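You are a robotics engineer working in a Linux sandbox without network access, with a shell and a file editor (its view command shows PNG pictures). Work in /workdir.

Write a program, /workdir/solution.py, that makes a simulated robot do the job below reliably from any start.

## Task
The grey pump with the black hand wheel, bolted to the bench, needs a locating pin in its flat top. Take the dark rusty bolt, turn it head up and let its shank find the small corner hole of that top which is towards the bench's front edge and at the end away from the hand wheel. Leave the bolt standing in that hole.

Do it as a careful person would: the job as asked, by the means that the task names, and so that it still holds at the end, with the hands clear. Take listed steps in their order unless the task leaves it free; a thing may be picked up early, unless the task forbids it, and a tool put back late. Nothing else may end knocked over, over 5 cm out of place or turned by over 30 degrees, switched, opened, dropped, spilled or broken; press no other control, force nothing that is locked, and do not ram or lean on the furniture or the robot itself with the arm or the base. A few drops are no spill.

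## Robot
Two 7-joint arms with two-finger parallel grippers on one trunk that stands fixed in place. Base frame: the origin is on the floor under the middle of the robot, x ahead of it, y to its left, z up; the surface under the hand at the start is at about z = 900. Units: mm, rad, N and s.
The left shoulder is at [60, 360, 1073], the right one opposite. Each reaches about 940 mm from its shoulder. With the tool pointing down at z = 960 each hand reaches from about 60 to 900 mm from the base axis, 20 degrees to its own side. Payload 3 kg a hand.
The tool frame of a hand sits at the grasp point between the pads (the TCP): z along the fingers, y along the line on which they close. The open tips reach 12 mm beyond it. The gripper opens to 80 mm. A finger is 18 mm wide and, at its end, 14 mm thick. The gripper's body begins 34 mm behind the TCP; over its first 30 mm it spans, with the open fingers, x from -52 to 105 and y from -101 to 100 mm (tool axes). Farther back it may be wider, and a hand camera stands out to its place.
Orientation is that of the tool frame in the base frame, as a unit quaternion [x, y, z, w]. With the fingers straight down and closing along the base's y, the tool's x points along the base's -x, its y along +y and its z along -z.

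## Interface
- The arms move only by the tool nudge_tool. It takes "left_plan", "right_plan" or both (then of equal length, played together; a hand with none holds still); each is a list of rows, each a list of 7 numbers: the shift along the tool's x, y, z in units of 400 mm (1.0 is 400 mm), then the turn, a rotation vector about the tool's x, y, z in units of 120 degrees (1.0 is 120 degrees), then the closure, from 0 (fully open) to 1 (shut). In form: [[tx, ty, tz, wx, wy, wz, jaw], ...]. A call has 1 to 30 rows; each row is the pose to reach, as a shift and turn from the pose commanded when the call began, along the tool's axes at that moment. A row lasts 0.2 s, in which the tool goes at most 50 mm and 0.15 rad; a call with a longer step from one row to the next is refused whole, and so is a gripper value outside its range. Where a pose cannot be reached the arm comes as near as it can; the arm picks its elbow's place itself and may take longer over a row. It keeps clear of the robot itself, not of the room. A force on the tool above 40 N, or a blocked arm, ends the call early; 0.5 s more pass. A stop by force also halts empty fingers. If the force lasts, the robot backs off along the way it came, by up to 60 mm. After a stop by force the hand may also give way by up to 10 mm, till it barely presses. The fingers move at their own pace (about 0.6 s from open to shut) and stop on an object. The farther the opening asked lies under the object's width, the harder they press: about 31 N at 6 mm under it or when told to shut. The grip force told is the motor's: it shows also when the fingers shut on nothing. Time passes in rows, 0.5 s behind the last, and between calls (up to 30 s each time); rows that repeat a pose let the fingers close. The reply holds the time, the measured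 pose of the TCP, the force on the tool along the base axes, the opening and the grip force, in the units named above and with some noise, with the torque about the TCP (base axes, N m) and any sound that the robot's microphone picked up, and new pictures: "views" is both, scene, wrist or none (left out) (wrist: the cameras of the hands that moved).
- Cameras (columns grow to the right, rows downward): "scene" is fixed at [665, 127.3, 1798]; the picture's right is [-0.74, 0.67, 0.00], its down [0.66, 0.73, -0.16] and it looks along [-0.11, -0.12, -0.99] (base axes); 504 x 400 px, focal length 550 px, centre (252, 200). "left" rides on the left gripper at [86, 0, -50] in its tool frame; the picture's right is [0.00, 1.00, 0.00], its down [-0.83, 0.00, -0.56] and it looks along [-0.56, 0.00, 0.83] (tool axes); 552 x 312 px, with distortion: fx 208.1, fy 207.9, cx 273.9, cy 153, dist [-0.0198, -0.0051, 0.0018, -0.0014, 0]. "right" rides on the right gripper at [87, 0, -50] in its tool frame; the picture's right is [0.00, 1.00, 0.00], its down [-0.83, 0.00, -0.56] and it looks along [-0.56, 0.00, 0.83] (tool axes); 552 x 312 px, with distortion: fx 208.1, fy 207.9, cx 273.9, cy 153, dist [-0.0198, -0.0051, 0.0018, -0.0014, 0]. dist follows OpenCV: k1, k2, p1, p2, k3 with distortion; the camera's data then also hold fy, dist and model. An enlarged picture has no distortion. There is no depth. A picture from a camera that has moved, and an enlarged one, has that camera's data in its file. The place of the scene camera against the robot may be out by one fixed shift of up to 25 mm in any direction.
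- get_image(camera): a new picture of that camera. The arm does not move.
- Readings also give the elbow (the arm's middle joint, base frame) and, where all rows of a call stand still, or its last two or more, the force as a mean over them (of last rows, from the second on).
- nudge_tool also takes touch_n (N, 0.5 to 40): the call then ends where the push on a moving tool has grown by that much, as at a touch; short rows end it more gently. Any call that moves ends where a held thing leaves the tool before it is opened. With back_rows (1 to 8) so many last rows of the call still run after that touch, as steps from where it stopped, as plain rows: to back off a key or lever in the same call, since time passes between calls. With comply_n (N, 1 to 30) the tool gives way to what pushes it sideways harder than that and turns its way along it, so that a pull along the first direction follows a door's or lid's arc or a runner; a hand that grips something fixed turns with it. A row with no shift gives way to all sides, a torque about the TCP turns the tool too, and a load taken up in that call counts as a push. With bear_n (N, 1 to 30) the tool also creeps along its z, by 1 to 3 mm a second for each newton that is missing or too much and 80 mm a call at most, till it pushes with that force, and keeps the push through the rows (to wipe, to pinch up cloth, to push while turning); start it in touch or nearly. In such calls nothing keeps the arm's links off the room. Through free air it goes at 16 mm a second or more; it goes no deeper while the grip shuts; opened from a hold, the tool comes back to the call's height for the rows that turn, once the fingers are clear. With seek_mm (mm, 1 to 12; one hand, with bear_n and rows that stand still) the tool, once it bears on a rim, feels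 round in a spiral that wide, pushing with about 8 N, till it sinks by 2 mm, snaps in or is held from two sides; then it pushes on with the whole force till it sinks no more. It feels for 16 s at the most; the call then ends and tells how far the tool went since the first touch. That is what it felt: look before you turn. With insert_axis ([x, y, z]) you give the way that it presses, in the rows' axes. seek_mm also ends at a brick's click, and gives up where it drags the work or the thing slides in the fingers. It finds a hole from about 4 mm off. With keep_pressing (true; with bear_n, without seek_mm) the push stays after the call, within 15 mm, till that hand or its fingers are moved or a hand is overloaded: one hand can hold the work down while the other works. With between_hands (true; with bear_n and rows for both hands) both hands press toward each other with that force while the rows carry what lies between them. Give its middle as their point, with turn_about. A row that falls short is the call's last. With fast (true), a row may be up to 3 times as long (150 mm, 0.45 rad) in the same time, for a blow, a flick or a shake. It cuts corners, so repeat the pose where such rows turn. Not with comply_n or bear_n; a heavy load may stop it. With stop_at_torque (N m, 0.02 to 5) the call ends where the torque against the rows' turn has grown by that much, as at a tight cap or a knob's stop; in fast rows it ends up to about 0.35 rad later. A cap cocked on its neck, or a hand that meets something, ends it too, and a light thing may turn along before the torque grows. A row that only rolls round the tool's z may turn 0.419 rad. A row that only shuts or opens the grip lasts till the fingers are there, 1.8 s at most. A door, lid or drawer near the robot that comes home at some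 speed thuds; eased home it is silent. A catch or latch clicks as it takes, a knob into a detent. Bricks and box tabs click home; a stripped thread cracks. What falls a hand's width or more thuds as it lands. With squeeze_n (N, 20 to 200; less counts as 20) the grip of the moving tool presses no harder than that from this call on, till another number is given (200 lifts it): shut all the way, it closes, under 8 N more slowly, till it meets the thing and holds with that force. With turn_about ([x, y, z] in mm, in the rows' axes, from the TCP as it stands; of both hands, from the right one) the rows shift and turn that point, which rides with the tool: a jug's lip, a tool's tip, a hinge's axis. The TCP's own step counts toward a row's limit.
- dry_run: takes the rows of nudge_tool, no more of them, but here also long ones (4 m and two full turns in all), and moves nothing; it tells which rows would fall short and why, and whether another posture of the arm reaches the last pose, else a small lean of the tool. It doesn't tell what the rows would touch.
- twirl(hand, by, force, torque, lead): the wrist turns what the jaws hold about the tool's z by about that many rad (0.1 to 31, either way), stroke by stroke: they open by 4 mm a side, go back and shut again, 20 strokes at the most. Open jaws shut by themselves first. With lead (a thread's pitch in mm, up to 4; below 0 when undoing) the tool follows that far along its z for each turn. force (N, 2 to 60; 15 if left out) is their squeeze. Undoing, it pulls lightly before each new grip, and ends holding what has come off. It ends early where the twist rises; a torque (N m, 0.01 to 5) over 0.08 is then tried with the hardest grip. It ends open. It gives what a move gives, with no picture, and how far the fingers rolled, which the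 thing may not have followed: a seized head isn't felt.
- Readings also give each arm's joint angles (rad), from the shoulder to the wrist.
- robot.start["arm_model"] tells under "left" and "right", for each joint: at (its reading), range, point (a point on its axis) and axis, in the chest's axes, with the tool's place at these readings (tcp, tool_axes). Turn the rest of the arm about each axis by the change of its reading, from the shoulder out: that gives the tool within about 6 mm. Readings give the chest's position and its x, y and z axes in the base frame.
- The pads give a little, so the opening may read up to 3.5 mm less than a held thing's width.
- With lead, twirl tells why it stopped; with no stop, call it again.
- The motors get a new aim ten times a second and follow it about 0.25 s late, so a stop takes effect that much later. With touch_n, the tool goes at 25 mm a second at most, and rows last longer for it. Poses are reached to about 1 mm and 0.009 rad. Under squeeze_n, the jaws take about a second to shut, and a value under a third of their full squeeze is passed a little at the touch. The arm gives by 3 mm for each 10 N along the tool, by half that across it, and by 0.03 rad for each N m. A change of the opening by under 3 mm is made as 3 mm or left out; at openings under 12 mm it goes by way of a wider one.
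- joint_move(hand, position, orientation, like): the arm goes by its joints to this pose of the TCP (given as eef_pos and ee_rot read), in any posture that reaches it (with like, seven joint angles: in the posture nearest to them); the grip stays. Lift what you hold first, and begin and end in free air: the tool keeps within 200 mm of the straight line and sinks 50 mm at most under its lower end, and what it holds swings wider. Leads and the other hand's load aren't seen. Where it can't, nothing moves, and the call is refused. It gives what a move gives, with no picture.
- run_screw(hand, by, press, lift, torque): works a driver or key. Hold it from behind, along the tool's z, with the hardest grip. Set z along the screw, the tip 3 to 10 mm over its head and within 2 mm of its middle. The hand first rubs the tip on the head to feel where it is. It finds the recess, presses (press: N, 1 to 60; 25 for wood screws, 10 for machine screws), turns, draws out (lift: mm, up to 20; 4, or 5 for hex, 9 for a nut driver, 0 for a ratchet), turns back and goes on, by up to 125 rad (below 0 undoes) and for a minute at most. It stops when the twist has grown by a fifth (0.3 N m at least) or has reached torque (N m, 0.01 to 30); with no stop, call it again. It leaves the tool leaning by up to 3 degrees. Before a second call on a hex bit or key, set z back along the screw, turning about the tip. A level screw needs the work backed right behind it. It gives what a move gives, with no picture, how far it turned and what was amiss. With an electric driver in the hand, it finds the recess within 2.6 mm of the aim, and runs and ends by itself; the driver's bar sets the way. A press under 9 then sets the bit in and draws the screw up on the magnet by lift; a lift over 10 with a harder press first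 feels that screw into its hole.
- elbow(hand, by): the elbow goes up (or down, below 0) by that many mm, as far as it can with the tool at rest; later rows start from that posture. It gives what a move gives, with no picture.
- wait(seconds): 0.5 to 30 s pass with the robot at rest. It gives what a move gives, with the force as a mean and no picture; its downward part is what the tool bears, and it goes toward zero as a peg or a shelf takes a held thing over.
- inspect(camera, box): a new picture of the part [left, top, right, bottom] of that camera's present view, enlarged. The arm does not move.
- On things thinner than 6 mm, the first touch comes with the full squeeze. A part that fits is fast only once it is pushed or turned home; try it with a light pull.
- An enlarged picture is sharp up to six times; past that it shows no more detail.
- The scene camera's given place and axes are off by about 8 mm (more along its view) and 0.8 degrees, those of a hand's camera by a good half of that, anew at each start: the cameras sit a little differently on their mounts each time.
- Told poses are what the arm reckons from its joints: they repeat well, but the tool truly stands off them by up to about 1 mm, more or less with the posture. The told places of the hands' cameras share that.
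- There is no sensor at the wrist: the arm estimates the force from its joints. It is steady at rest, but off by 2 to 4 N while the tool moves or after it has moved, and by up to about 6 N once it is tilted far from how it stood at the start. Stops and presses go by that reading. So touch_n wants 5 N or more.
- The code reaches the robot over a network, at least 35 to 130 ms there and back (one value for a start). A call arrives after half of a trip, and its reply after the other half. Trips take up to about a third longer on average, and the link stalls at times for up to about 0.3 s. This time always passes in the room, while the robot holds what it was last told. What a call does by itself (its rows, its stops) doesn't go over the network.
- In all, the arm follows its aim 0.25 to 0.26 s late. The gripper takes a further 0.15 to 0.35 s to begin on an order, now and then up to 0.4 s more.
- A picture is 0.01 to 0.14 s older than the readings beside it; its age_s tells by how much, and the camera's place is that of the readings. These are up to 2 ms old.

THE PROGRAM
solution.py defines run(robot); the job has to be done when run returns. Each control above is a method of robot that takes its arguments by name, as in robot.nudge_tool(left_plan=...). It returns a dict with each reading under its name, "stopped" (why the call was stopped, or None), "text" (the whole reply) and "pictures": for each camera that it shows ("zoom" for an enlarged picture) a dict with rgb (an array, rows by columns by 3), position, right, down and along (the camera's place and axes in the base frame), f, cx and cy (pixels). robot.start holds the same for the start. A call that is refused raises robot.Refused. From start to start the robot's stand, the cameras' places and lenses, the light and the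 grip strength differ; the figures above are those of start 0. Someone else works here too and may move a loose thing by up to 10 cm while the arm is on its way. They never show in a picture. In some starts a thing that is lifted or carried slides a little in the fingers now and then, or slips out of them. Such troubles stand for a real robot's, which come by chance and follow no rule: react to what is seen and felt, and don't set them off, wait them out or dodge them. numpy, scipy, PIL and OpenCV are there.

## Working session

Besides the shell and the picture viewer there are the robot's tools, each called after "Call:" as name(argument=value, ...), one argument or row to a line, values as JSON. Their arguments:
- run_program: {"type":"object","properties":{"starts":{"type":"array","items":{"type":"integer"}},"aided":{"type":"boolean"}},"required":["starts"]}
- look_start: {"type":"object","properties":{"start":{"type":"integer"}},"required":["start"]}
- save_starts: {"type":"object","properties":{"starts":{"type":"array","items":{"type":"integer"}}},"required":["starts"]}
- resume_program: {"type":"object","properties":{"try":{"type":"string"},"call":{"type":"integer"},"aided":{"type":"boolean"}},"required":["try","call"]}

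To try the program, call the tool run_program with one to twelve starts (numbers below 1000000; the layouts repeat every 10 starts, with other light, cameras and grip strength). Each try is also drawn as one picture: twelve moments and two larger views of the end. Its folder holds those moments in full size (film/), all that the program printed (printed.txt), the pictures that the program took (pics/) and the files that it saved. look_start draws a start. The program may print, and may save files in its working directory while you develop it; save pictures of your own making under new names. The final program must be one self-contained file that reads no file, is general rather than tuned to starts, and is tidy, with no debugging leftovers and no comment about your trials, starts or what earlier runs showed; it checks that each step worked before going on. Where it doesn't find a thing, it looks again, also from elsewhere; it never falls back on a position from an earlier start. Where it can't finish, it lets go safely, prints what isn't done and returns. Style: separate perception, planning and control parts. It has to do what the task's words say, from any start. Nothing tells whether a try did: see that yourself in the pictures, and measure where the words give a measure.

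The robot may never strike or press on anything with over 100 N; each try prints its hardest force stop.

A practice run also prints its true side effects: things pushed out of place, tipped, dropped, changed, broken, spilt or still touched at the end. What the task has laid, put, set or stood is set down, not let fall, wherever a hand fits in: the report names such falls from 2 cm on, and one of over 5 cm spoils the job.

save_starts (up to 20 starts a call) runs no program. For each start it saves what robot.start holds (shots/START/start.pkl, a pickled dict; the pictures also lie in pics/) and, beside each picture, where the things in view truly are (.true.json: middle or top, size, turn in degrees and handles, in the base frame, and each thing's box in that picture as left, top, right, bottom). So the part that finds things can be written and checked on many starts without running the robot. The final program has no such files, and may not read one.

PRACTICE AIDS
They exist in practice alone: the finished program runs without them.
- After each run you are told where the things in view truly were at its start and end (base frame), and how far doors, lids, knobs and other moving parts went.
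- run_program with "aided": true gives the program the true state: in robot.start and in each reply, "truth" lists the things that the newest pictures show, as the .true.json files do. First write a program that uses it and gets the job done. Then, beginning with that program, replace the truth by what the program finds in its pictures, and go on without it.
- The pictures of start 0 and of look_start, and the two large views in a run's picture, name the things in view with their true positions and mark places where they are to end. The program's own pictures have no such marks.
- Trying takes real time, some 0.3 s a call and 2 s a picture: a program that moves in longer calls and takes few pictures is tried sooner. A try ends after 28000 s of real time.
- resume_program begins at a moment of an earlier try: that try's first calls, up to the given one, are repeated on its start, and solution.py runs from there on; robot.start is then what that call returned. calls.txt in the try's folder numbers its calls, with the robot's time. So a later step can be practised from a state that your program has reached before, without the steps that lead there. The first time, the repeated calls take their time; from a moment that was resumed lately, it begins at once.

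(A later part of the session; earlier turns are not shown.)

Call:
run_program(
  starts=[0,1,2,3,4,5,6,7,8,9,10,11],
  aided=true,
)

```text
start 0: the program ran to its end; ended at 91 s after 49 calls; force stops 1, the hardest at 40 N; side effects: hex key tipped; hex key was pushed out of place; hex key is still touched; picture: runs/014_start0/film.png
truly, at the start (base frame, mm): rusty bolt middle [716.0, -65.0, 904.0], turned -97.0 degrees; front right bolt hole top [718.0, 156.0, 970.0], turned -90.0 degrees; left pump plunger middle [740.0, 240.0, 987.0], slid to -0.0 (shut -4.0, open 4.0); worn oil seal middle [740.0, 240.0, 984.0], turned -90.0 degrees; middle pump plunger middle [740.0, 210.0, 991.0], slid to 3.5 (shut -4.0, open 4.0); worn oil seal middle [740.0, 210.0, 984.0], turned -40.0 degrees; worn oil seal middle [740.0, 180.0, 984.0], turned 10.0 degrees; right pump plunger middle [740.0, 180.0, 984.0], slid to -3.5 (shut -4.0, open 4.0); pump hand wheel middle [740.0, 296.0, 948.0], turned to 0.0 degrees (shut 0.0, open 360.0); valve plug middle [660.0, 420.0, 951.0], turned -90.0 degrees; valve plug middle [660.0, 450.0, 951.0], turned -90.0 degrees; valve plug middle [660.0, 480.0, 951.0], turned -90.0 degrees; brass pump head middle [660.0, 450.0, 924.0], turned -90.0 degrees; hex key middle [630.0, 85.0, 902.0], turned -10.0 degrees; scuffed brass spacer middle [651.0, -200.0, 904.0], turned -70.0 degrees; water seal middle [630.0, -231.0, 902.0], turned 10.0 degrees
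truly, at the end (base frame, mm): rusty bolt middle [785.0, 5.0, 904.0], turned -98.0 degrees; front right bolt hole top [718.0, 156.0, 970.0], turned -90.0 degrees; hex key middle [703.0, -19.0, 1060.0], turned -9.0 degrees; small o-ring middle [686.0, -25.0, 902.0], turned 0.0 degrees; back-up washer middle [685.0, -82.0, 902.0], turned -56.0 degrees; back-up washer middle [679.0, -84.0, 902.0], turned -73.0 degrees; back-up washer middle [671.0, -83.0, 901.0], turned -90.0 degrees; large o-ring middle [636.0, -65.0, 901.0], turned 0.0 degrees; large o-ring middle [627.0, -63.0, 902.0], turned -70.0 degrees; torn carton flap middle [714.0, -126.0, 907.0], turned to -0.0 degrees (shut 0.0, open 120.0); large o-ring middle [619.0, -86.0, 901.0], turned 20.0 degrees; oil seal middle [693.0, -168.0, 902.0], turned -82.0 degrees; torn carton middle [793.0, -142.0, 907.0], turned -90.0 degrees; oil seal middle [670.0, -173.0, 902.0], turned -90.0 degrees; oil seal middle [685.0, -192.0, 902.0], turned -60.0 degrees; scuffed brass spacer middle [651.0, -200.0, 904.0], turned -70.0 degrees
truly, parts that move: left pump plunger slides from -4 (shut) to 4 (open) mm: -0 at the start, -0 to -0 on the way, -0 at the end; middle pump plunger slides from -4 (shut) to 4 (open) mm: 3.5 at the start, 3.5 to 3.5 on the way, 3.5 at the end; right pump plunger slides from -4 (shut) to 4 (open) mm: -3.5 at the start, -3.5 to -3.5 on the way, -3.5 at the end; pump hand wheel turns from 0 (shut) to 360 (open) degrees: 0 at the start, 0 to 0 on the way, 0 at the end; torn carton flap turns from 0 (shut) to 120 (open) degrees: -0 at the start, -0 to -0 on the way, -0 at the end
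Setback: the right arm was stopped on its way (stopped in row 24 (right hand): the force on the tool passed its limit at 40 N (the readings are from after the stop); the commanded pose is now the measured one).
Not done: the bolt does not stand in the hole; the right arm was stopped on its way (stopped in row 2 (right hand): the arm was blocked (forearm on something outside); the commanded pose is now the measured one).

start 1: the program ran to its end; ended at 18 s after 12 calls; force stops 0; side effects: none; picture: runs/014_start1/film.png
truly, at the start (base frame, mm): rusty bolt middle [766.0, -115.0, 904.0], turned -97.0 degrees; front right bolt hole top [768.0, 106.0, 970.0], turned -90.0 degrees; scuffed brass spacer middle [702.0, -249.0, 904.0], turned -70.0 degrees; water seal middle [680.0, -281.0, 902.0], turned 10.0 degrees; oil seal middle [720.0, -223.0, 902.0], turned -90.0 degrees; large o-ring middle [669.0, -136.0, 901.0], turned 20.0 degrees; water seal middle [699.0, -292.0, 902.0], turned -50.0 degrees; oil seal middle [735.0, -242.0, 902.0], turned -60.0 degrees; oil seal middle [743.0, -218.0, 902.0], turned -82.0 degrees; clean brass spacer middle [728.0, -277.0, 904.0], turned -12.0 degrees; large o-ring middle [677.0, -113.0, 902.0], turned -70.0 degrees; large o-ring middle [686.0, -115.0, 901.0], turned 0.0 degrees; water seal middle [725.0, -303.0, 902.0], turned -90.0 degrees; torn carton flap middle [764.0, -176.0, 907.0], turned to -0.0 degrees (shut 0.0, open 120.0); back-up washer middle [721.0, -133.0, 901.0], turned -90.0 degrees; back-up washer middle [729.0, -134.0, 902.0], turned -73.0 degrees
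truly, at the end (base frame, mm): rusty bolt middle [766.0, -115.0, 904.0], turned -97.0 degrees; front right bolt hole top [768.0, 106.0, 970.0], turned -90.0 degrees; worn oil seal middle [790.0, 130.0, 984.0], turned 10.0 degrees; right pump plunger middle [790.0, 130.0, 984.0], slid to -3.5 (shut -4.0, open 4.0); middle pump plunger middle [790.0, 160.0, 991.0], slid to 3.5 (shut -4.0, open 4.0); worn oil seal middle [790.0, 160.0, 984.0], turned -40.0 degrees; left pump plunger middle [790.0, 190.0, 987.0], slid to -0.0 (shut -4.0, open 4.0); worn oil seal middle [790.0, 190.0, 984.0], turned -90.0 degrees; hex key middle [680.0, 35.0, 902.0], turned -10.0 degrees; pump hand wheel middle [790.0, 246.0, 948.0], turned to 0.0 degrees (shut 0.0, open 360.0); small o-ring middle [750.0, -76.0, 901.0], turned -30.0 degrees; large o-ring middle [677.0, -113.0, 902.0], turned -70.0 degrees; large o-ring middle [686.0, -115.0, 901.0], turned 0.0 degrees; back-up washer middle [735.0, -132.0, 902.0], turned -56.0 degrees; back-up washer middle [729.0, -134.0, 902.0], turned -73.0 degrees; back-up washer middle [721.0, -133.0, 901.0], turned -90.0 degrees
truly, parts that move: torn carton flap turns from 0 (shut) to 120 (open) degrees: -0 at the start, -0 to -0 on the way, -0 at the end; right pump plunger slides from -4 (shut) to 4 (open) mm: -3.5 at the start, -3.5 to -3.5 on the way, -3.5 at the end; middle pump plunger slides from -4 (shut) to 4 (open) mm: 3.5 at the start, 3.5 to 3.5 on the way, 3.5 at the end; left pump plunger slides from -4 (shut) to 4 (open) mm: -0 at the start, -0 to -0 on the way, -0 at the end; pump hand wheel turns from 0 (shut) to 360 (open) degrees: 0 at the start, 0 to 0 on the way, 0 at the end
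Not done: the bolt does not stand in the hole; the right arm cannot reach its pose.

start 2: the program ran to its end; ended at 102 s after 60 calls; force stops 0; side effects: none; picture: runs/014_start2/film.png
truly, at the start (base frame, mm): rusty bolt middle [716.0, -115.0, 904.0], turned -97.0 degrees; front right bolt hole top [718.0, 106.0, 970.0], turned -90.0 degrees; scuffed brass spacer middle [651.0, -250.0, 904.0], turned -70.0 degrees; water seal middle [630.0, -281.0, 902.0], turned 10.0 degrees; water seal middle [649.0, -292.0, 902.0], turned -50.0 degrees; oil seal middle [670.0, -223.0, 902.0], turned -90.0 degrees; clean brass spacer middle [678.0, -277.0, 904.0], turned -12.0 degrees; oil seal middle [685.0, -242.0, 902.0], turned -60.0 degrees; water seal middle [675.0, -303.0, 902.0], turned -90.0 degrees; oil seal middle [693.0, -218.0, 902.0], turned -82.0 degrees; large o-ring middle [619.0, -136.0, 901.0], turned 20.0 degrees; clean brass spacer middle [703.0, -287.0, 904.0], turned -11.0 degrees; torn carton flap middle [714.0, -176.0, 907.0], turned to -0.0 degrees (shut 0.0, open 120.0); large o-ring middle [627.0, -113.0, 902.0], turned -70.0 degrees; back-up washer middle [671.0, -133.0, 901.0], turned -90.0 degrees; large o-ring middle [636.0, -115.0, 901.0], turned 0.0 degrees
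truly, at the end (base frame, mm): rusty bolt middle [718.0, 106.0, 990.0], turned 161.0 degrees; front right bolt hole top [718.0, 106.0, 970.0], turned -90.0 degrees; small o-ring middle [686.0, -75.0, 902.0], turned 0.0 degrees; small o-ring middle [700.0, -76.0, 901.0], turned -30.0 degrees; small o-ring middle [685.0, -84.0, 901.0], turned -90.0 degrees; back-up washer middle [685.0, -132.0, 902.0], turned -56.0 degrees; back-up washer middle [679.0, -134.0, 902.0], turned -73.0 degrees; back-up washer middle [671.0, -133.0, 901.0], turned -90.0 degrees; large o-ring middle [636.0, -115.0, 901.0], turned 0.0 degrees; large o-ring middle [627.0, -113.0, 902.0], turned -70.0 degrees; torn carton flap middle [714.0, -176.0, 907.0], turned to -0.0 degrees (shut 0.0, open 120.0); large o-ring middle [619.0, -136.0, 901.0], turned 20.0 degrees; hex key middle [630.0, 35.0, 902.0], turned -10.0 degrees; oil seal middle [693.0, -218.0, 902.0], turned -82.0 degrees; torn carton middle [793.0, -192.0, 907.0], turned -90.0 degrees; oil seal middle [670.0, -223.0, 902.0], turned -90.0 degrees
truly, parts that move: torn carton flap turns from 0 (shut) to 120 (open) degrees: -0 at the start, -0 to -0 on the way, -0 at the end; right pump plunger slides from -4 (shut) to 4 (open) mm: -3.5 at the start, -3.5 to -3.5 on the way, -3.5 at the end; middle pump plunger slides from -4 (shut) to 4 (open) mm: 3.5 at the start, 3.5 to 3.5 on the way, 3.5 at the end; left pump plunger slides from -4 (shut) to 4 (open) mm: -0 at the start, -0 to -0 on the way, -0 at the end; pump hand wheel turns from 0 (shut) to 360 (open) degrees: 0 at the start, 0 to 0 on the way, 0 at the end
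Done: the bolt stands head up in the pump's front corner hole.

start 3: the program ran to its end; ended at 138 s after 82 calls; force stops 0; side effects: none; picture: runs/014_start3/film.png
truly, at the start (base frame, mm): rusty bolt middle [716.0, -65.0, 904.0], turned -97.0 degrees; front right bolt hole top [718.0, 156.0, 970.0], turned -90.0 degrees; left pump plunger middle [740.0, 240.0, 987.0], slid to -0.0 (shut -4.0, open 4.0); worn oil seal middle [740.0, 240.0, 984.0], turned -90.0 degrees; middle pump plunger middle [740.0, 210.0, 991.0], slid to 3.5 (shut -4.0, open 4.0); worn oil seal middle [740.0, 210.0, 984.0], turned -40.0 degrees; valve plug middle [660.0, 420.0, 951.0], turned -90.0 degrees; worn oil seal middle [740.0, 180.0, 984.0], turned 10.0 degrees; right pump plunger middle [740.0, 180.0, 984.0], slid to -3.5 (shut -4.0, open 4.0); valve plug middle [660.0, 450.0, 951.0], turned -90.0 degrees; pump hand wheel middle [740.0, 296.0, 948.0], turned to 0.0 degrees (shut 0.0, open 360.0); valve plug middle [660.0, 480.0, 951.0], turned -90.0 degrees; large o-ring middle [619.0, -86.0, 901.0], turned 20.0 degrees; brass pump head middle [660.0, 450.0, 924.0], turned -90.0 degrees; large o-ring middle [627.0, -63.0, 902.0], turned -70.0 degrees; large o-ring middle [636.0, -65.0, 901.0], turned 0.0 degrees
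truly, at the end (base frame, mm): rusty bolt middle [718.0, 156.0, 990.0], turned -175.0 degrees; front right bolt hole top [718.0, 156.0, 970.0], turned -90.0 degrees; small o-ring middle [686.0, -25.0, 902.0], turned 0.0 degrees; small o-ring middle [700.0, -26.0, 901.0], turned -30.0 degrees; small o-ring middle [685.0, -34.0, 901.0], turned -90.0 degrees; back-up washer middle [685.0, -82.0, 902.0], turned -56.0 degrees; back-up washer middle [679.0, -84.0, 902.0], turned -73.0 degrees; back-up washer middle [671.0, -83.0, 901.0], turned -90.0 degrees; large o-ring middle [636.0, -65.0, 901.0], turned 0.0 degrees; large o-ring middle [627.0, -63.0, 902.0], turned -70.0 degrees; torn carton flap middle [714.0, -126.0, 907.0], turned to -0.0 degrees (shut 0.0, open 120.0); large o-ring middle [619.0, -86.0, 901.0], turned 20.0 degrees; hex key middle [630.0, 85.0, 902.0], turned -10.0 degrees; oil seal middle [693.0, -168.0, 902.0], turned -82.0 degrees; torn carton middle [793.0, -142.0, 907.0], turned -90.0 degrees; oil seal middle [670.0, -173.0, 902.0], turned -90.0 degrees
truly, parts that move: left pump plunger slides from -4 (shut) to 4 (open) mm: -0 at the start, -0 to -0 on the way, -0 at the end; middle pump plunger slides from -4 (shut) to 4 (open) mm: 3.5 at the start, 3.5 to 3.5 on the way, 3.5 at the end; right pump plunger slides from -4 (shut) to 4 (open) mm: -3.5 at the start, -3.5 to -3.5 on the way, -3.5 at the end; pump hand wheel turns from 0 (shut) to 360 (open) degrees: 0 at the start, 0 to 0 on the way, 0 at the end; torn carton flap turns from 0 (shut) to 120 (open) degrees: -0 at the start, -0 to -0 on the way, -0 at the end
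Done: the bolt stands head up in the pump's front corner hole.

start 4: the program ran to its end; ended at 23 s after 20 calls; force stops 0; side effects: none; picture: runs/014_start4/film.png
truly, at the start (base frame, mm): rusty bolt middle [766.0, -115.0, 904.0], turned -97.0 degrees; front right bolt hole top [768.0, 106.0, 970.0], turned -90.0 degrees; left pump plunger middle [790.0, 190.0, 987.0], slid to -0.0 (shut -4.0, open 4.0); worn oil seal middle [790.0, 190.0, 984.0], turned -90.0 degrees; middle pump plunger middle [790.0, 160.0, 991.0], slid to 3.5 (shut -4.0, open 4.0); worn oil seal middle [790.0, 160.0, 984.0], turned -40.0 degrees; valve plug middle [710.0, 370.0, 951.0], turned -90.0 degrees; worn oil seal middle [790.0, 130.0, 984.0], turned 10.0 degrees; right pump plunger middle [790.0, 130.0, 984.0], slid to -3.5 (shut -4.0, open 4.0); pump hand wheel middle [790.0, 246.0, 948.0], turned to 0.0 degrees (shut 0.0, open 360.0); valve plug middle [710.0, 400.0, 951.0], turned -90.0 degrees; scuffed brass spacer middle [701.0, -250.0, 904.0], turned -70.0 degrees; water seal middle [680.0, -281.0, 902.0], turned 10.0 degrees; water seal middle [699.0, -292.0, 902.0], turned -50.0 degrees; oil seal middle [720.0, -223.0, 902.0], turned -90.0 degrees; valve plug middle [710.0, 430.0, 951.0], turned -90.0 degrees
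truly, at the end (base frame, mm): rusty bolt middle [766.0, -115.0, 904.0], turned -97.0 degrees; front right bolt hole top [768.0, 106.0, 970.0], turned -90.0 degrees; worn oil seal middle [790.0, 130.0, 984.0], turned 10.0 degrees; right pump plunger middle [790.0, 130.0, 984.0], slid to -3.5 (shut -4.0, open 4.0); middle pump plunger middle [790.0, 160.0, 991.0], slid to 3.5 (shut -4.0, open 4.0); worn oil seal middle [790.0, 160.0, 984.0], turned -40.0 degrees; hex key middle [680.0, 35.0, 902.0], turned -10.0 degrees; left pump plunger middle [790.0, 190.0, 987.0], slid to -0.0 (shut -4.0, open 4.0); worn oil seal middle [790.0, 190.0, 984.0], turned -90.0 degrees; small o-ring middle [736.0, -76.0, 902.0], turned 0.0 degrees; small o-ring middle [750.0, -76.0, 901.0], turned -30.0 degrees; small o-ring middle [735.0, -84.0, 901.0], turned -90.0 degrees; large o-ring middle [677.0, -113.0, 902.0], turned -70.0 degrees; large o-ring middle [686.0, -115.0, 901.0], turned 0.0 degrees; back-up washer middle [735.0, -132.0, 902.0], turned -56.0 degrees; back-up washer middle [721.0, -133.0, 901.0], turned -90.0 degrees
truly, parts that move: left pump plunger slides from -4 (shut) to 4 (open) mm: -0 at the start, -0 to -0 on the way, -0 at the end; middle pump plunger slides from -4 (shut) to 4 (open) mm: 3.5 at the start, 3.5 to 3.5 on the way, 3.5 at the end; right pump plunger slides from -4 (shut) to 4 (open) mm: -3.5 at the start, -3.5 to -3.5 on the way, -3.5 at the end; pump hand wheel turns from 0 (shut) to 360 (open) degrees: 0 at the start, 0 to 0 on the way, 0 at the end; torn carton flap turns from 0 (shut) to 120 (open) degrees: -0 at the start, -0 to -0 on the way, -0 at the end
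Not done: the bolt does not stand in the hole; the right arm cannot reach its pose.

start 5: the program ran to its end; ended at 93 s after 44 calls; force stops 0; side effects: rusty bolt is still touched; picture: runs/014_start5/film.png
truly, at the start (base frame, mm): rusty bolt middle [716.0, -115.0, 904.0], turned -97.0 degrees; front right bolt hole top [718.0, 106.0, 970.0], turned -90.0 degrees; middle pump plunger middle [740.0, 160.0, 991.0], slid to 3.5 (shut -4.0, open 4.0); left pump plunger middle [740.0, 190.0, 987.0], slid to -0.0 (shut -4.0, open 4.0); worn oil seal middle [740.0, 190.0, 984.0], turned -90.0 degrees; worn oil seal middle [740.0, 160.0, 984.0], turned -40.0 degrees; worn oil seal middle [740.0, 130.0, 984.0], turned 10.0 degrees; right pump plunger middle [740.0, 130.0, 984.0], slid to -3.5 (shut -4.0, open 4.0); pump hand wheel middle [740.0, 246.0, 948.0], turned to 0.0 degrees (shut 0.0, open 360.0); valve plug middle [660.0, 370.0, 951.0], turned -90.0 degrees; valve plug middle [660.0, 400.0, 951.0], turned -90.0 degrees; water seal middle [630.0, -281.0, 902.0], turned 10.0 degrees; water seal middle [649.0, -292.0, 902.0], turned -50.0 degrees; scuffed brass spacer middle [652.0, -249.0, 904.0], turned -70.0 degrees; water seal middle [675.0, -303.0, 902.0], turned -90.0 degrees; valve plug middle [660.0, 430.0, 951.0], turned -90.0 degrees
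truly, at the end (base frame, mm): rusty bolt middle [706.0, -77.0, 1033.0], turned 137.0 degrees; front right bolt hole top [718.0, 106.0, 970.0], turned -90.0 degrees; small o-ring middle [700.0, -76.0, 901.0], turned -30.0 degrees; small o-ring middle [686.0, -75.0, 902.0], turned 0.0 degrees; small o-ring middle [685.0, -83.0, 901.0], turned -90.0 degrees; back-up washer middle [685.0, -132.0, 902.0], turned -56.0 degrees; back-up washer middle [679.0, -134.0, 902.0], turned -73.0 degrees; back-up washer middle [671.0, -133.0, 901.0], turned -90.0 degrees; large o-ring middle [636.0, -115.0, 901.0], turned 0.0 degrees; large o-ring middle [627.0, -113.0, 902.0], turned -70.0 degrees; torn carton flap middle [714.0, -176.0, 907.0], turned to -0.0 degrees (shut 0.0, open 120.0); large o-ring middle [619.0, -136.0, 901.0], turned 20.0 degrees; hex key middle [630.0, 35.0, 902.0], turned -10.0 degrees; torn carton middle [793.0, -192.0, 907.0], turned -90.0 degrees; oil seal middle [693.0, -218.0, 902.0], turned -82.0 degrees; oil seal middle [670.0, -223.0, 902.0], turned -90.0 degrees
truly, parts that move: middle pump plunger slides from -4 (shut) to 4 (open) mm: 3.5 at the start, 3.5 to 3.5 on the way, 3.5 at the end; left pump plunger slides from -4 (shut) to 4 (open) mm: -0 at the start, -0 to -0 on the way, -0 at the end; right pump plunger slides from -4 (shut) to 4 (open) mm: -3.5 at the start, -3.5 to -3.5 on the way, -3.5 at the end; pump hand wheel turns from 0 (shut) to 360 (open) degrees: 0 at the start, 0 to 0 on the way, 0 at the end; torn carton flap turns from 0 (shut) to 120 (open) degrees: -0 at the start, -0 to -0 on the way, -0 at the end
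Setback: the right arm was stopped on its way (stopped in row 24 (right hand): the arm was blocked; the commanded pose is now the measured one).
Not done: the bolt does not stand in the hole; the right arm was stopped on its way (stopped in row 2 (right hand): the arm was blocked; the commanded pose is now the measured one).

start 6: the program ran to its end; ended at 133 s after 76 calls; force stops 0; side effects: none; picture: runs/014_start6/film.png
truly, at the start (base frame, mm): rusty bolt middle [716.0, -65.0, 904.0], turned -97.0 degrees; front right bolt hole top [718.0, 156.0, 970.0], turned -90.0 degrees; scuffed brass spacer middle [651.0, -200.0, 904.0], turned -70.0 degrees; oil seal middle [670.0, -173.0, 902.0], turned -90.0 degrees; oil seal middle [685.0, -192.0, 902.0], turned -60.0 degrees; clean brass spacer middle [678.0, -227.0, 904.0], turned -12.0 degrees; oil seal middle [693.0, -168.0, 902.0], turned -82.0 degrees; water seal middle [630.0, -231.0, 902.0], turned 10.0 degrees; water seal middle [649.0, -242.0, 902.0], turned -50.0 degrees; clean brass spacer middle [703.0, -237.0, 904.0], turned -11.0 degrees; water seal middle [675.0, -253.0, 902.0], turned -90.0 degrees; torn carton flap middle [714.0, -126.0, 907.0], turned to -0.0 degrees (shut 0.0, open 120.0); middle pump plunger middle [740.0, 210.0, 991.0], slid to 3.5 (shut -4.0, open 4.0); back-up washer middle [679.0, -84.0, 902.0], turned -73.0 degrees; back-up washer middle [685.0, -82.0, 902.0], turned -56.0 degrees; back-up washer middle [671.0, -83.0, 901.0], turned -90.0 degrees
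truly, at the end (base frame, mm): rusty bolt middle [718.0, 156.0, 990.0], turned 164.0 degrees; front right bolt hole top [718.0, 156.0, 970.0], turned -90.0 degrees; small o-ring middle [686.0, -25.0, 902.0], turned 0.0 degrees; small o-ring middle [700.0, -26.0, 901.0], turned -30.0 degrees; small o-ring middle [685.0, -34.0, 901.0], turned -90.0 degrees; back-up washer middle [685.0, -82.0, 902.0], turned -56.0 degrees; back-up washer middle [679.0, -84.0, 902.0], turned -73.0 degrees; back-up washer middle [671.0, -83.0, 901.0], turned -90.0 degrees; large o-ring middle [636.0, -65.0, 901.0], turned 0.0 degrees; large o-ring middle [627.0, -63.0, 902.0], turned -70.0 degrees; torn carton flap middle [714.0, -126.0, 907.0], turned to -0.0 degrees (shut 0.0, open 120.0); large o-ring middle [619.0, -86.0, 901.0], turned 20.0 degrees; hex key middle [630.0, 85.0, 902.0], turned -10.0 degrees; oil seal middle [693.0, -168.0, 902.0], turned -82.0 degrees; torn carton middle [793.0, -142.0, 907.0], turned -90.0 degrees; oil seal middle [670.0, -173.0, 902.0], turned -90.0 degrees
truly, parts that move: torn carton flap turns from 0 (shut) to 120 (open) degrees: -0 at the start, -0 to -0 on the way, -0 at the end; middle pump plunger slides from -4 (shut) to 4 (open) mm: 3.5 at the start, 3.5 to 3.5 on the way, 3.5 at the end; right pump plunger slides from -4 (shut) to 4 (open) mm: -3.5 at the start, -3.5 to -3.5 on the way, -3.5 at the end; left pump plunger slides from -4 (shut) to 4 (open) mm: -0 at the start, -0 to -0 on the way, -0 at the end; pump hand wheel turns from 0 (shut) to 360 (open) degrees: 0 at the start, 0 to 0 on the way, 0 at the end
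Setback: the right arm cannot reach its pose.
Setback: the right arm cannot reach its pose.
Done: the bolt stands head up in the pump's front corner hole.

start 7: the program ran to its end; ended at 94 s after 52 calls; force stops 1, the hardest at 40 N; side effects: rusty bolt is still touched; picture: runs/014_start7/film.png
truly, at the start (base frame, mm): rusty bolt middle [766.0, -115.0, 904.0], turned -97.0 degrees; front right bolt hole top [768.0, 106.0, 970.0], turned -90.0 degrees; left pump plunger middle [790.0, 190.0, 987.0], slid to -0.0 (shut -4.0, open 4.0); worn oil seal middle [790.0, 190.0, 984.0], turned -90.0 degrees; middle pump plunger middle [790.0, 160.0, 991.0], slid to 3.5 (shut -4.0, open 4.0); valve plug middle [710.0, 370.0, 951.0], turned -90.0 degrees; worn oil seal middle [790.0, 160.0, 984.0], turned -40.0 degrees; worn oil seal middle [790.0, 130.0, 984.0], turned 10.0 degrees; right pump plunger middle [790.0, 130.0, 984.0], slid to -3.5 (shut -4.0, open 4.0); valve plug middle [710.0, 400.0, 951.0], turned -90.0 degrees; pump hand wheel middle [790.0, 246.0, 948.0], turned to 0.0 degrees (shut 0.0, open 360.0); valve plug middle [710.0, 430.0, 951.0], turned -90.0 degrees; brass pump head middle [710.0, 400.0, 924.0], turned -90.0 degrees; water seal middle [680.0, -281.0, 902.0], turned 10.0 degrees; scuffed brass spacer middle [701.0, -250.0, 904.0], turned -70.0 degrees; water seal middle [699.0, -292.0, 902.0], turned -50.0 degrees
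truly, at the end (base frame, mm): rusty bolt middle [753.0, -75.0, 1029.0], turned 131.0 degrees; front right bolt hole top [768.0, 106.0, 970.0], turned -90.0 degrees; back-up washer middle [735.0, -132.0, 902.0], turned -56.0 degrees; back-up washer middle [729.0, -134.0, 902.0], turned -73.0 degrees; back-up washer middle [721.0, -133.0, 901.0], turned -90.0 degrees; large o-ring middle [686.0, -115.0, 901.0], turned 0.0 degrees; large o-ring middle [677.0, -113.0, 902.0], turned -70.0 degrees; torn carton flap middle [764.0, -176.0, 907.0], turned to -0.0 degrees (shut 0.0, open 120.0); large o-ring middle [669.0, -136.0, 901.0], turned 20.0 degrees; hex key middle [680.0, 35.0, 902.0], turned -10.0 degrees; oil seal middle [743.0, -218.0, 902.0], turned -82.0 degrees; torn carton middle [843.0, -192.0, 907.0], turned -90.0 degrees; oil seal middle [720.0, -223.0, 902.0], turned -90.0 degrees; oil seal middle [735.0, -242.0, 902.0], turned -60.0 degrees; scuffed brass spacer middle [701.0, -250.0, 904.0], turned -70.0 degrees; worn oil seal middle [790.0, 130.0, 984.0], turned 10.0 degrees
truly, parts that move: left pump plunger slides from -4 (shut) to 4 (open) mm: -0 at the start, -0 to -0 on the way, -0 at the end; middle pump plunger slides from -4 (shut) to 4 (open) mm: 3.5 at the start, 3.5 to 3.5 on the way, 3.5 at the end; right pump plunger slides from -4 (shut) to 4 (open) mm: -3.5 at the start, -3.5 to -3.5 on the way, -3.5 at the end; pump hand wheel turns from 0 (shut) to 360 (open) degrees: 0 at the start, 0 to 0 on the way, 0 at the end; torn carton flap turns from 0 (shut) to 120 (open) degrees: -0 at the start, -0 to -0 on the way, -0 at the end
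Setback: the right arm was stopped on its way (stopped in row 22 (right hand): the force on the tool passed its limit at 40 N (the readings are from after the stop); the commanded pose is now the measured one).
Not done: the bolt does not stand in the hole; the right arm was stopped on its way (stopped in row 2 (right hand): the arm was blocked (forearm on something outside); the commanded pose is now the measured one).

start 8: the program ran to its end; ended at 220 s after 123 calls; force stops 0; side effects: small o ring was pushed out of place; rusty bolt was dropped, not set down; picture: runs/014_start8/film.png
truly, at the start (base frame, mm): rusty bolt middle [716.0, -115.0, 904.0], turned -97.0 degrees; front right bolt hole top [718.0, 106.0, 970.0], turned -90.0 degrees; scuffed brass spacer middle [651.0, -250.0, 904.0], turned -70.0 degrees; water seal middle [630.0, -281.0, 902.0], turned 10.0 degrees; large o-ring middle [619.0, -136.0, 901.0], turned 20.0 degrees; water seal middle [649.0, -292.0, 902.0], turned -50.0 degrees; oil seal middle [670.0, -223.0, 902.0], turned -90.0 degrees; large o-ring middle [627.0, -113.0, 902.0], turned -70.0 degrees; large o-ring middle [636.0, -115.0, 901.0], turned 0.0 degrees; oil seal middle [685.0, -242.0, 902.0], turned -60.0 degrees; clean brass spacer middle [678.0, -277.0, 904.0], turned -12.0 degrees; oil seal middle [693.0, -218.0, 902.0], turned -82.0 degrees; left pump plunger middle [740.0, 190.0, 987.0], slid to -0.0 (shut -4.0, open 4.0); water seal middle [675.0, -303.0, 902.0], turned -90.0 degrees; worn oil seal middle [740.0, 190.0, 984.0], turned -90.0 degrees; middle pump plunger middle [740.0, 160.0, 991.0], slid to 3.5 (shut -4.0, open 4.0)
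truly, at the end (base frame, mm): rusty bolt middle [696.0, -59.0, 905.0], turned -171.0 degrees; front right bolt hole top [718.0, 106.0, 970.0], turned -90.0 degrees; hex key middle [630.0, 35.0, 902.0], turned -10.0 degrees; worn oil seal middle [740.0, 130.0, 984.0], turned 10.0 degrees; right pump plunger middle [740.0, 130.0, 984.0], slid to -3.5 (shut -4.0, open 4.0); small o-ring middle [697.0, -67.0, 907.0], turned 16.0 degrees; middle pump plunger middle [740.0, 160.0, 991.0], slid to 3.5 (shut -4.0, open 4.0); worn oil seal middle [740.0, 160.0, 984.0], turned -40.0 degrees; small o-ring middle [686.0, -76.0, 902.0], turned 1.0 degrees; small o-ring middle [685.0, -84.0, 901.0], turned -90.0 degrees; left pump plunger middle [740.0, 190.0, 987.0], slid to -0.0 (shut -4.0, open 4.0); worn oil seal middle [740.0, 190.0, 984.0], turned -90.0 degrees; large o-ring middle [627.0, -113.0, 902.0], turned -70.0 degrees; back-up washer middle [685.0, -132.0, 902.0], turned -56.0 degrees; back-up washer middle [671.0, -133.0, 901.0], turned -90.0 degrees; back-up washer middle [679.0, -134.0, 902.0], turned -73.0 degrees
truly, parts that move: left pump plunger slides from -4 (shut) to 4 (open) mm: -0 at the start, -0 to -0 on the way, -0 at the end; middle pump plunger slides from -4 (shut) to 4 (open) mm: 3.5 at the start, 3.5 to 3.5 on the way, 3.5 at the end; right pump plunger slides from -4 (shut) to 4 (open) mm: -3.5 at the start, -3.5 to -3.5 on the way, -3.5 at the end; pump hand wheel turns from 0 (shut) to 360 (open) degrees: 0 at the start, 0 to 0 on the way, 0 at the end; torn carton flap turns from 0 (shut) to 120 (open) degrees: -0 at the start, -0 to -0 on the way, -0 at the end
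Setback: the bolt is no longer where it was seen.
Setback: the fingers did not close on the shank.
Setback: the bolt is no longer where it was seen.
Setback: the bolt is no longer where it was seen.
Setback: the bolt is no longer where it was seen.
Setback: the bolt is no longer where it was seen.
Not done: the bolt does not stand in the hole; every attempt failed.

start 9: the program ran to its end; ended at 97 s after 54 calls; force stops 1, the hardest at 40 N; side effects: hex key tipped; hex key was pushed out of place; hex key is still touched; picture: runs/014_start9/film.png
truly, at the start (base frame, mm): rusty bolt middle [716.0, -65.0, 904.0], turned -97.0 degrees; front right bolt hole top [718.0, 156.0, 970.0], turned -90.0 degrees; left pump plunger middle [740.0, 240.0, 987.0], slid to -0.0 (shut -4.0, open 4.0); middle pump plunger middle [740.0, 210.0, 991.0], slid to 3.5 (shut -4.0, open 4.0); worn oil seal middle [740.0, 240.0, 984.0], turned -90.0 degrees; worn oil seal middle [740.0, 210.0, 984.0], turned -40.0 degrees; worn oil seal middle [740.0, 180.0, 984.0], turned 10.0 degrees; right pump plunger middle [740.0, 180.0, 984.0], slid to -3.5 (shut -4.0, open 4.0); valve plug middle [660.0, 420.0, 951.0], turned -90.0 degrees; pump hand wheel middle [740.0, 296.0, 948.0], turned to 0.0 degrees (shut 0.0, open 360.0); valve plug middle [660.0, 450.0, 951.0], turned -90.0 degrees; valve plug middle [660.0, 480.0, 951.0], turned -90.0 degrees; brass pump head middle [660.0, 450.0, 924.0], turned -90.0 degrees; hex key middle [630.0, 85.0, 902.0], turned -10.0 degrees; water seal middle [630.0, -231.0, 902.0], turned 10.0 degrees; scuffed brass spacer middle [651.0, -200.0, 904.0], turned -70.0 degrees
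truly, at the end (base frame, mm): rusty bolt middle [782.0, -139.0, 914.0], turned -90.0 degrees; front right bolt hole top [718.0, 156.0, 970.0], turned -90.0 degrees; hex key middle [706.0, -22.0, 1067.0], turned -11.0 degrees; small o-ring middle [686.0, -25.0, 902.0], turned 0.0 degrees; back-up washer middle [685.0, -82.0, 902.0], turned -56.0 degrees; back-up washer middle [679.0, -84.0, 902.0], turned -73.0 degrees; back-up washer middle [671.0, -83.0, 901.0], turned -90.0 degrees; large o-ring middle [636.0, -65.0, 901.0], turned 0.0 degrees; torn carton flap middle [714.0, -125.0, 907.0], turned to -0.1 degrees (shut 0.0, open 120.0); large o-ring middle [627.0, -63.0, 902.0], turned -70.0 degrees; large o-ring middle [619.0, -86.0, 901.0], turned 20.0 degrees; torn carton middle [793.0, -139.0, 907.0], turned -90.0 degrees; oil seal middle [693.0, -168.0, 902.0], turned -82.0 degrees; oil seal middle [670.0, -173.0, 902.0], turned -90.0 degrees; oil seal middle [685.0, -192.0, 902.0], turned -60.0 degrees; scuffed brass spacer middle [651.0, -200.0, 904.0], turned -70.0 degrees
truly, parts that move: left pump plunger slides from -4 (shut) to 4 (open) mm: -0 at the start, -0 to -0 on the way, -0 at the end; middle pump plunger slides from -4 (shut) to 4 (open) mm: 3.5 at the start, 3.5 to 3.5 on the way, 3.5 at the end; right pump plunger slides from -4 (shut) to 4 (open) mm: -3.5 at the start, -3.5 to -3.5 on the way, -3.5 at the end; pump hand wheel turns from 0 (shut) to 360 (open) degrees: 0 at the start, 0 to 0 on the way, 0 at the end; torn carton flap turns from 0 (shut) to 120 (open) degrees: -0 at the start, -0.1 to -0 on the way, -0.1 at the end
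Setback: the right arm was stopped on its way (stopped in row 24 (right hand): the force on the tool passed its limit at 40 N (the readings are from after the stop); the commanded pose is now the measured one).
Not done: the bolt does not stand in the hole; the right arm was stopped on its way (stopped in row 2 (right hand): the arm was blocked (forearm on something outside); the commanded pose is now the measured one).

start 10: the program ran to its end; ended at 143 s after 78 calls; force stops 1, the hardest at 40 N; side effects: hex key tipped; hex key was pushed out of place; hex key is still touched; picture: runs/014_start10/film.png
truly, at the start (base frame, mm): rusty bolt middle [716.0, -65.0, 904.0], turned -97.0 degrees; front right bolt hole top [718.0, 156.0, 970.0], turned -90.0 degrees; valve plug middle [660.0, 420.0, 951.0], turned -90.0 degrees; left pump plunger middle [740.0, 240.0, 987.0], slid to -0.0 (shut -4.0, open 4.0); worn oil seal middle [740.0, 240.0, 984.0], turned -90.0 degrees; valve plug middle [660.0, 450.0, 951.0], turned -90.0 degrees; middle pump plunger middle [740.0, 210.0, 991.0], slid to 3.5 (shut -4.0, open 4.0); worn oil seal middle [740.0, 210.0, 984.0], turned -40.0 degrees; valve plug middle [660.0, 480.0, 951.0], turned -90.0 degrees; pump hand wheel middle [740.0, 296.0, 948.0], turned to 0.0 degrees (shut 0.0, open 360.0); worn oil seal middle [740.0, 180.0, 984.0], turned 10.0 degrees; right pump plunger middle [740.0, 180.0, 984.0], slid to -3.5 (shut -4.0, open 4.0); brass pump head middle [660.0, 450.0, 924.0], turned -90.0 degrees; water seal middle [630.0, -231.0, 902.0], turned 10.0 degrees; scuffed brass spacer middle [651.0, -200.0, 904.0], turned -70.0 degrees; water seal middle [649.0, -242.0, 902.0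], turned -50.0 degrees
truly, at the end (base frame, mm): rusty bolt middle [719.0, 175.0, 986.0], turned -179.0 degrees; front right bolt hole top [718.0, 156.0, 970.0], turned -90.0 degrees; hex key middle [705.0, -20.0, 1067.0], turned -12.0 degrees; small o-ring middle [686.0, -25.0, 902.0], turned 0.0 degrees; back-up washer middle [685.0, -82.0, 902.0], turned -56.0 degrees; back-up washer middle [679.0, -84.0, 902.0], turned -73.0 degrees; back-up washer middle [671.0, -83.0, 901.0], turned -90.0 degrees; large o-ring middle [636.0, -65.0, 901.0], turned 0.0 degrees; large o-ring middle [627.0, -63.0, 902.0], turned -70.0 degrees; torn carton flap middle [714.0, -126.0, 907.0], turned to -0.0 degrees (shut 0.0, open 120.0); large o-ring middle [619.0, -86.0, 901.0], turned 20.0 degrees; torn carton middle [793.0, -142.0, 907.0], turned -90.0 degrees; oil seal middle [693.0, -168.0, 902.0], turned -82.0 degrees; oil seal middle [670.0, -173.0, 902.0], turned -90.0 degrees; oil seal middle [685.0, -192.0, 902.0], turned -60.0 degrees; scuffed brass spacer middle [651.0, -200.0, 904.0], turned -70.0 degrees
truly, parts that move: left pump plunger slides from -4 (shut) to 4 (open) mm: -0 at the start, -0 to -0 on the way, -0 at the end; middle pump plunger slides from -4 (shut) to 4 (open) mm: 3.5 at the start, 3.5 to 3.5 on the way, 3.5 at the end; pump hand wheel turns from 0 (shut) to 360 (open) degrees: 0 at the start, 0 to 0 on the way, 0 at the end; right pump plunger slides from -4 (shut) to 4 (open) mm: -3.5 at the start, -3.5 to -3.5 on the way, -3.5 at the end; torn carton flap turns from 0 (shut) to 120 (open) degrees: -0 at the start, -0 to -0 on the way, -0 at the end
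Setback: the right arm cannot reach its pose.
Setback: the right arm cannot reach its pose.
Setback: the bolt is no longer where it was seen.
Setback: the right arm was stopped on its way (stopped in row 24 (right hand): the force on the tool passed its limit at 40 N (the readings are from after the stop); the commanded pose is now the measured one).
Not done: the bolt does not stand in the hole; the right arm was stopped on its way (stopped in row 2 (right hand): the arm was blocked; the commanded pose is now the measured one).

start 11: the program ran to its end; ended at 122 s after 94 calls; force stops 0; side effects: none; picture: runs/014_start11/film.png
truly, at the start (base frame, mm): rusty bolt middle [766.0, -115.0, 904.0], turned -97.0 degrees; front right bolt hole top [768.0, 106.0, 970.0], turned -90.0 degrees; water seal middle [680.0, -281.0, 902.0], turned 10.0 degrees; scuffed brass spacer middle [702.0, -249.0, 904.0], turned -70.0 degrees; water seal middle [699.0, -292.0, 902.0], turned -50.0 degrees; oil seal middle [720.0, -223.0, 902.0], turned -90.0 degrees; clean brass spacer middle [728.0, -277.0, 904.0], turned -12.0 degrees; oil seal middle [735.0, -242.0, 902.0], turned -60.0 degrees; water seal middle [725.0, -303.0, 902.0], turned -90.0 degrees; oil seal middle [743.0, -218.0, 902.0], turned -82.0 degrees; clean brass spacer middle [753.0, -287.0, 904.0], turned -11.0 degrees; large o-ring middle [669.0, -136.0, 901.0], turned 20.0 degrees; torn carton flap middle [764.0, -176.0, 907.0], turned to -0.0 degrees (shut 0.0, open 120.0); large o-ring middle [677.0, -113.0, 902.0], turned -70.0 degrees; large o-ring middle [686.0, -115.0, 901.0], turned 0.0 degrees; back-up washer middle [721.0, -133.0, 901.0], turned -90.0 degrees
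truly, at the end (base frame, mm): rusty bolt middle [766.0, 9.0, 904.0], turned -94.0 degrees; front right bolt hole top [768.0, 106.0, 970.0], turned -90.0 degrees; worn oil seal middle [790.0, 130.0, 984.0], turned 10.0 degrees; right pump plunger middle [790.0, 130.0, 984.0], slid to -3.5 (shut -4.0, open 4.0); hex key middle [680.0, 35.0, 902.0], turned -10.0 degrees; small o-ring middle [750.0, -76.0, 901.0], turned -30.0 degrees; small o-ring middle [736.0, -75.0, 902.0], turned 0.0 degrees; middle pump plunger middle [790.0, 160.0, 991.0], slid to 3.5 (shut -4.0, open 4.0); worn oil seal middle [790.0, 160.0, 984.0], turned -40.0 degrees; small o-ring middle [735.0, -83.0, 901.0], turned -90.0 degrees; left pump plunger middle [790.0, 190.0, 987.0], slid to -0.0 (shut -4.0, open 4.0); worn oil seal middle [790.0, 190.0, 984.0], turned -90.0 degrees; back-up washer middle [735.0, -132.0, 902.0], turned -56.0 degrees; back-up washer middle [729.0, -134.0, 902.0], turned -73.0 degrees; large o-ring middle [686.0, -115.0, 901.0], turned 0.0 degrees; back-up washer middle [721.0, -133.0, 901.0], turned -90.0 degrees
truly, parts that move: torn carton flap turns from 0 (shut) to 120 (open) degrees: -0 at the start, -0 to -0 on the way, -0 at the end; right pump plunger slides from -4 (shut) to 4 (open) mm: -3.5 at the start, -3.5 to -3.5 on the way, -3.5 at the end; middle pump plunger slides from -4 (shut) to 4 (open) mm: 3.5 at the start, 3.5 to 3.5 on the way, 3.5 at the end; left pump plunger slides from -4 (shut) to 4 (open) mm: -0 at the start, -0 to -0 on the way, -0 at the end; pump hand wheel turns from 0 (shut) to 360 (open) degrees: 0 at the start, 0 to 0 on the way, 0 at the end
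Setback: the right arm cannot reach its pose.
Setback: the right arm cannot reach its pose.
Setback: the right arm cannot reach its pose.
Setback: the right arm cannot reach its pose.
Setback: the right arm cannot reach its pose.
Setback: the right arm cannot reach its pose.
Not done: the bolt does not stand in the hole; every attempt failed.
```

```bash
cd /workdir; cat > dev/log.sh <<'E'
#!/bin/bash
# log.sh run [pattern] [lines]
sed 's/array//g;s/np.float64//g;s/ \+/ /g;s/\[ /[/g;s/ \]/]/g' runs/$1/out.txt | awk '/STAGED/{n=0} {a[n++]=$0} END{for(i=0;i<n;i++)print a[i]}' | grep -E "${2:-.}" | head -${3:-30} | cut -c1-${4:-150}
E
chmod +x dev/log.sh; for s in 1 4; do echo == $s; dev/log.sh 014_start$s 'play r|plan' 30 | tail -7; done; for s in 0 9 10; do echo == $s; dev/log.sh 014_start$s 'spot|fit|plan|Setb' 14 130; done
```

```text
== 1
 3.9 play r 7 -> [470. -200. 1080.] e [-0.5 0. 0.4] w 80.0 F [0.1, 1.5, 0.4] q7 0.272 
 7.9 play r 11 -> [650. 110. 1130.] e [-0.1 -0.1 -0.5] w 80.0 F [-0.8, -0.6, 0.6] q7 0.197 
 10.7 play r 7 -> [660. -90. 1090.] e [-0.4 0. 0.3] w 80.0 F [1.5, 0.5, 0.8] q7 0.457 
 15.9 play r 9 -> [743.3 63.4 1104.9] e [0. 0. 0.] w 15.8 F [-0.4, -1.1, 0.9] q7 0.031 
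 16.9 play r 27 {'touch_n': 12} -> [743.1 65.8 1102.5] e [0. 0. 0.] w 15.8 F [1.0, -0.6, 1.7] q7 0.019 
 17.9 play r 27 {'touch_n': 12} -> [743.1 68.8 1098.9] e [0. 0. 0.] w 15.8 F [-1.5, -0.1, -0.6] q7 0.003 
== 4
 18.5 play r 29 {'touch_n': 12} -> [722.6 30.6 1096.8] e [0. 0. 0.] w 16.1 F [0.6, 0.3, -0.3] q7 0.112 
 19.2 play r 29 {'touch_n': 12} -> [723.1 32.2 1096.9] e [0. 0. 0.] w 16.1 F [0.6, 0.8, -0.5] q7 0.113 
 19.9 play r 29 {'touch_n': 12} -> [723.6 32.9 1095.8] e [0. 0. 0.] w 16.1 F [0.2, 0.5, -0.1] q7 0.099 
 20.7 play r 29 {'touch_n': 12} -> [722.9 34.3 1094.5] e [0. 0. 0.] w 16.1 F [0.3, 0.6, -0.8] q7 0.091 
 21.4 play r 29 {'touch_n': 12} -> [723.2 34.3 1093.2] e [0. 0. 0.] w 16.1 F [0.5, 0.9, -0.3] q7 0.093 
 22.2 play r 29 {'touch_n': 12} -> [722.6 35.8 1092.5] e [0. 0. 0.] w 16.1 F [0.5, 0.5, -0.6] q7 0.086 
 23.1 play r 29 {'touch_n': 12} -> [723.7 38. 1090.7] e [0. 0. 0.] w 16.1 F [-0.5, -0.5, -0.4] q7 0.077 
== 0
 47.9 spot 9 [[783.0, 5.0], [672.0, 80.0], [644.0, -409.0], [764.0, 158.0], [599.0, 73.0], [648.0, 64.0]]
 47.9 spot 9 [[717.0, -28.0], [904.0, 196.0], [616.0, 14.0], [598.0, 17.0], [709.0, -27.0], [746.0, 216.0]]
 47.9 fit 10 [747.99 219.19 986.14] [0.39 0.92 0.06] 0.41
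 47.9 fit 10 [748.25 218.54 986.14] [-0.46 -0.89 0.06] 0.49
 47.9 fit 10 [740.18 205.85 993.6] [0.41 0.91 0.06] 0.48
 47.9 fit 10 [739.82 204.52 993.9] [-0.49 -0.87 0.06] 0.51
 47.9 fit 11 [782.92 4.42 904.14] [-0.99 0.09 0.06] 0.57
 47.9 fit 11 [782.61 4.93 904.14] [1. -0.05 0.06] 0.52
 47.9 fit 11 [779.93 3.93 908.23] [-0.99 0.12 0.06] 0.63
 47.9 fit 11 [790.5 9.73 893.64] [0.96 -0.29 0.06] 0.49
 47.9 fit 12 [672.2 75.24 904.14] [-0.19 -0.98 0.06] 0.61
 47.9 fit 12 [673.26 82.59 904.14] [0.2 0.98 0.06] 0.51
 47.9 fit 12 [662.99 58.66 925.93] [-0.19 -0.98 0.06] 0.66
 47.9 fit 12 [664.6 69.57 927.2] [0.16 0.99 0.06] 0.53
== 9
 51.0 spot 11 [[673.0, 79.0], [765.0, 157.0], [788.0, -142.0], [602.0, 72.0], [649.0, 63.0], [746.0, 197.0]]
 51.0 spot 11 [[597.0, -270.0], [747.0, 215.0], [615.0, 11.0], [688.0, 102.0], [598.0, 14.0], [952.0, -286.0]]
 51.0 fit 12 [748.97 217.88 985.27] [0.4 0.91 0.06] 0.4
 51.0 fit 12 [749.27 217.34 985.27] [-0.46 -0.89 0.06] 0.51
 51.0 fit 12 [743.66 204.57 988.2] [0.38 0.92 0.06] 0.4
 51.0 fit 12 [740.29 202.45 993.54] [-0.43 -0.9 0.06] 0.58
 51.0 fit 13 [673.06 74.42 903.27] [-0.2 -0.98 0.06] 0.6
 51.0 fit 13 [673.76 81.67 903.27] [0.16 0.99 0.06] 0.47
 51.0 fit 13 [663.1 57.14 925.19] [-0.19 -0.98 0.06] 0.65
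 51.0 fit 13 [665.77 68.93 923.37] [0.16 0.99 0.06] 0.54
 51.0 fit 14 [757.92 156.93 903.27] [-0.97 -0.23 0.06] 0.57
 51.0 fit 14 [758. 157.94 903.27] [0.99 0.15 0.06] 0.49
 51.0 fit 14 [762.77 163.11 897.51] [-0.97 -0.22 0.06] 0.56
 51.0 fit 14 [765.1 166.53 895.35] [0.99 0.16 0.06] 0.53
== 10
 50.9 spot 9 [[673.0, 79.0], [645.0, -410.0], [765.0, 158.0], [602.0, 72.0], [649.0, 64.0], [780.0, 167.0]]
 50.9 spot 9 [[959.0, -289.0], [689.0, 103.0], [617.0, 11.0], [907.0, 196.0], [597.0, 15.0], [717.0, 172.0]]
 50.9 fit 10 [718.47 175.45 986.45] [-0.05 1. 0.06] 0.92
 50.9 fit 10 [718.49 175.55 986.45] [-0.04 -1. 0.06] 0.74
 50.9 plan (0.5, 0) [718.47 175.45 986.45] -87
 57.3 Setback: the right arm cannot reach its pose.
 63.1 spot 11 [[673.0, 79.0], [645.0, -410.0], [602.0, 72.0], [649.0, 64.0], [766.0, 158.0], [745.0, 198.0]]
 63.1 spot 11 [[957.0, -288.0], [688.0, 102.0], [616.0, 11.0], [596.0, 15.0], [816.0, -198.0], [717.0, 172.0]]
 63.1 fit 12 [718.43 175.42 986.45] [-0.05 1. 0.06] 0.93
 63.1 fit 12 [718.44 175.48 986.45] [-0.04 -1. 0.06] 0.74
 63.1 plan (0.5, 0) [718.43 175.42 986.45] -87
 69.3 Setback: the right arm cannot reach its pose.
 75.1 spot 13 [[672.0, 78.0], [645.0, -410.0], [602.0, 73.0], [648.0, 64.0], [764.0, 157.0], [745.0, 197.0]]
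 75.1 spot 13 [[957.0, -289.0], [688.0, 103.0], [615.0, 11.0], [599.0, 14.0], [813.0, -198.0], [592.0, -271.0]]
```

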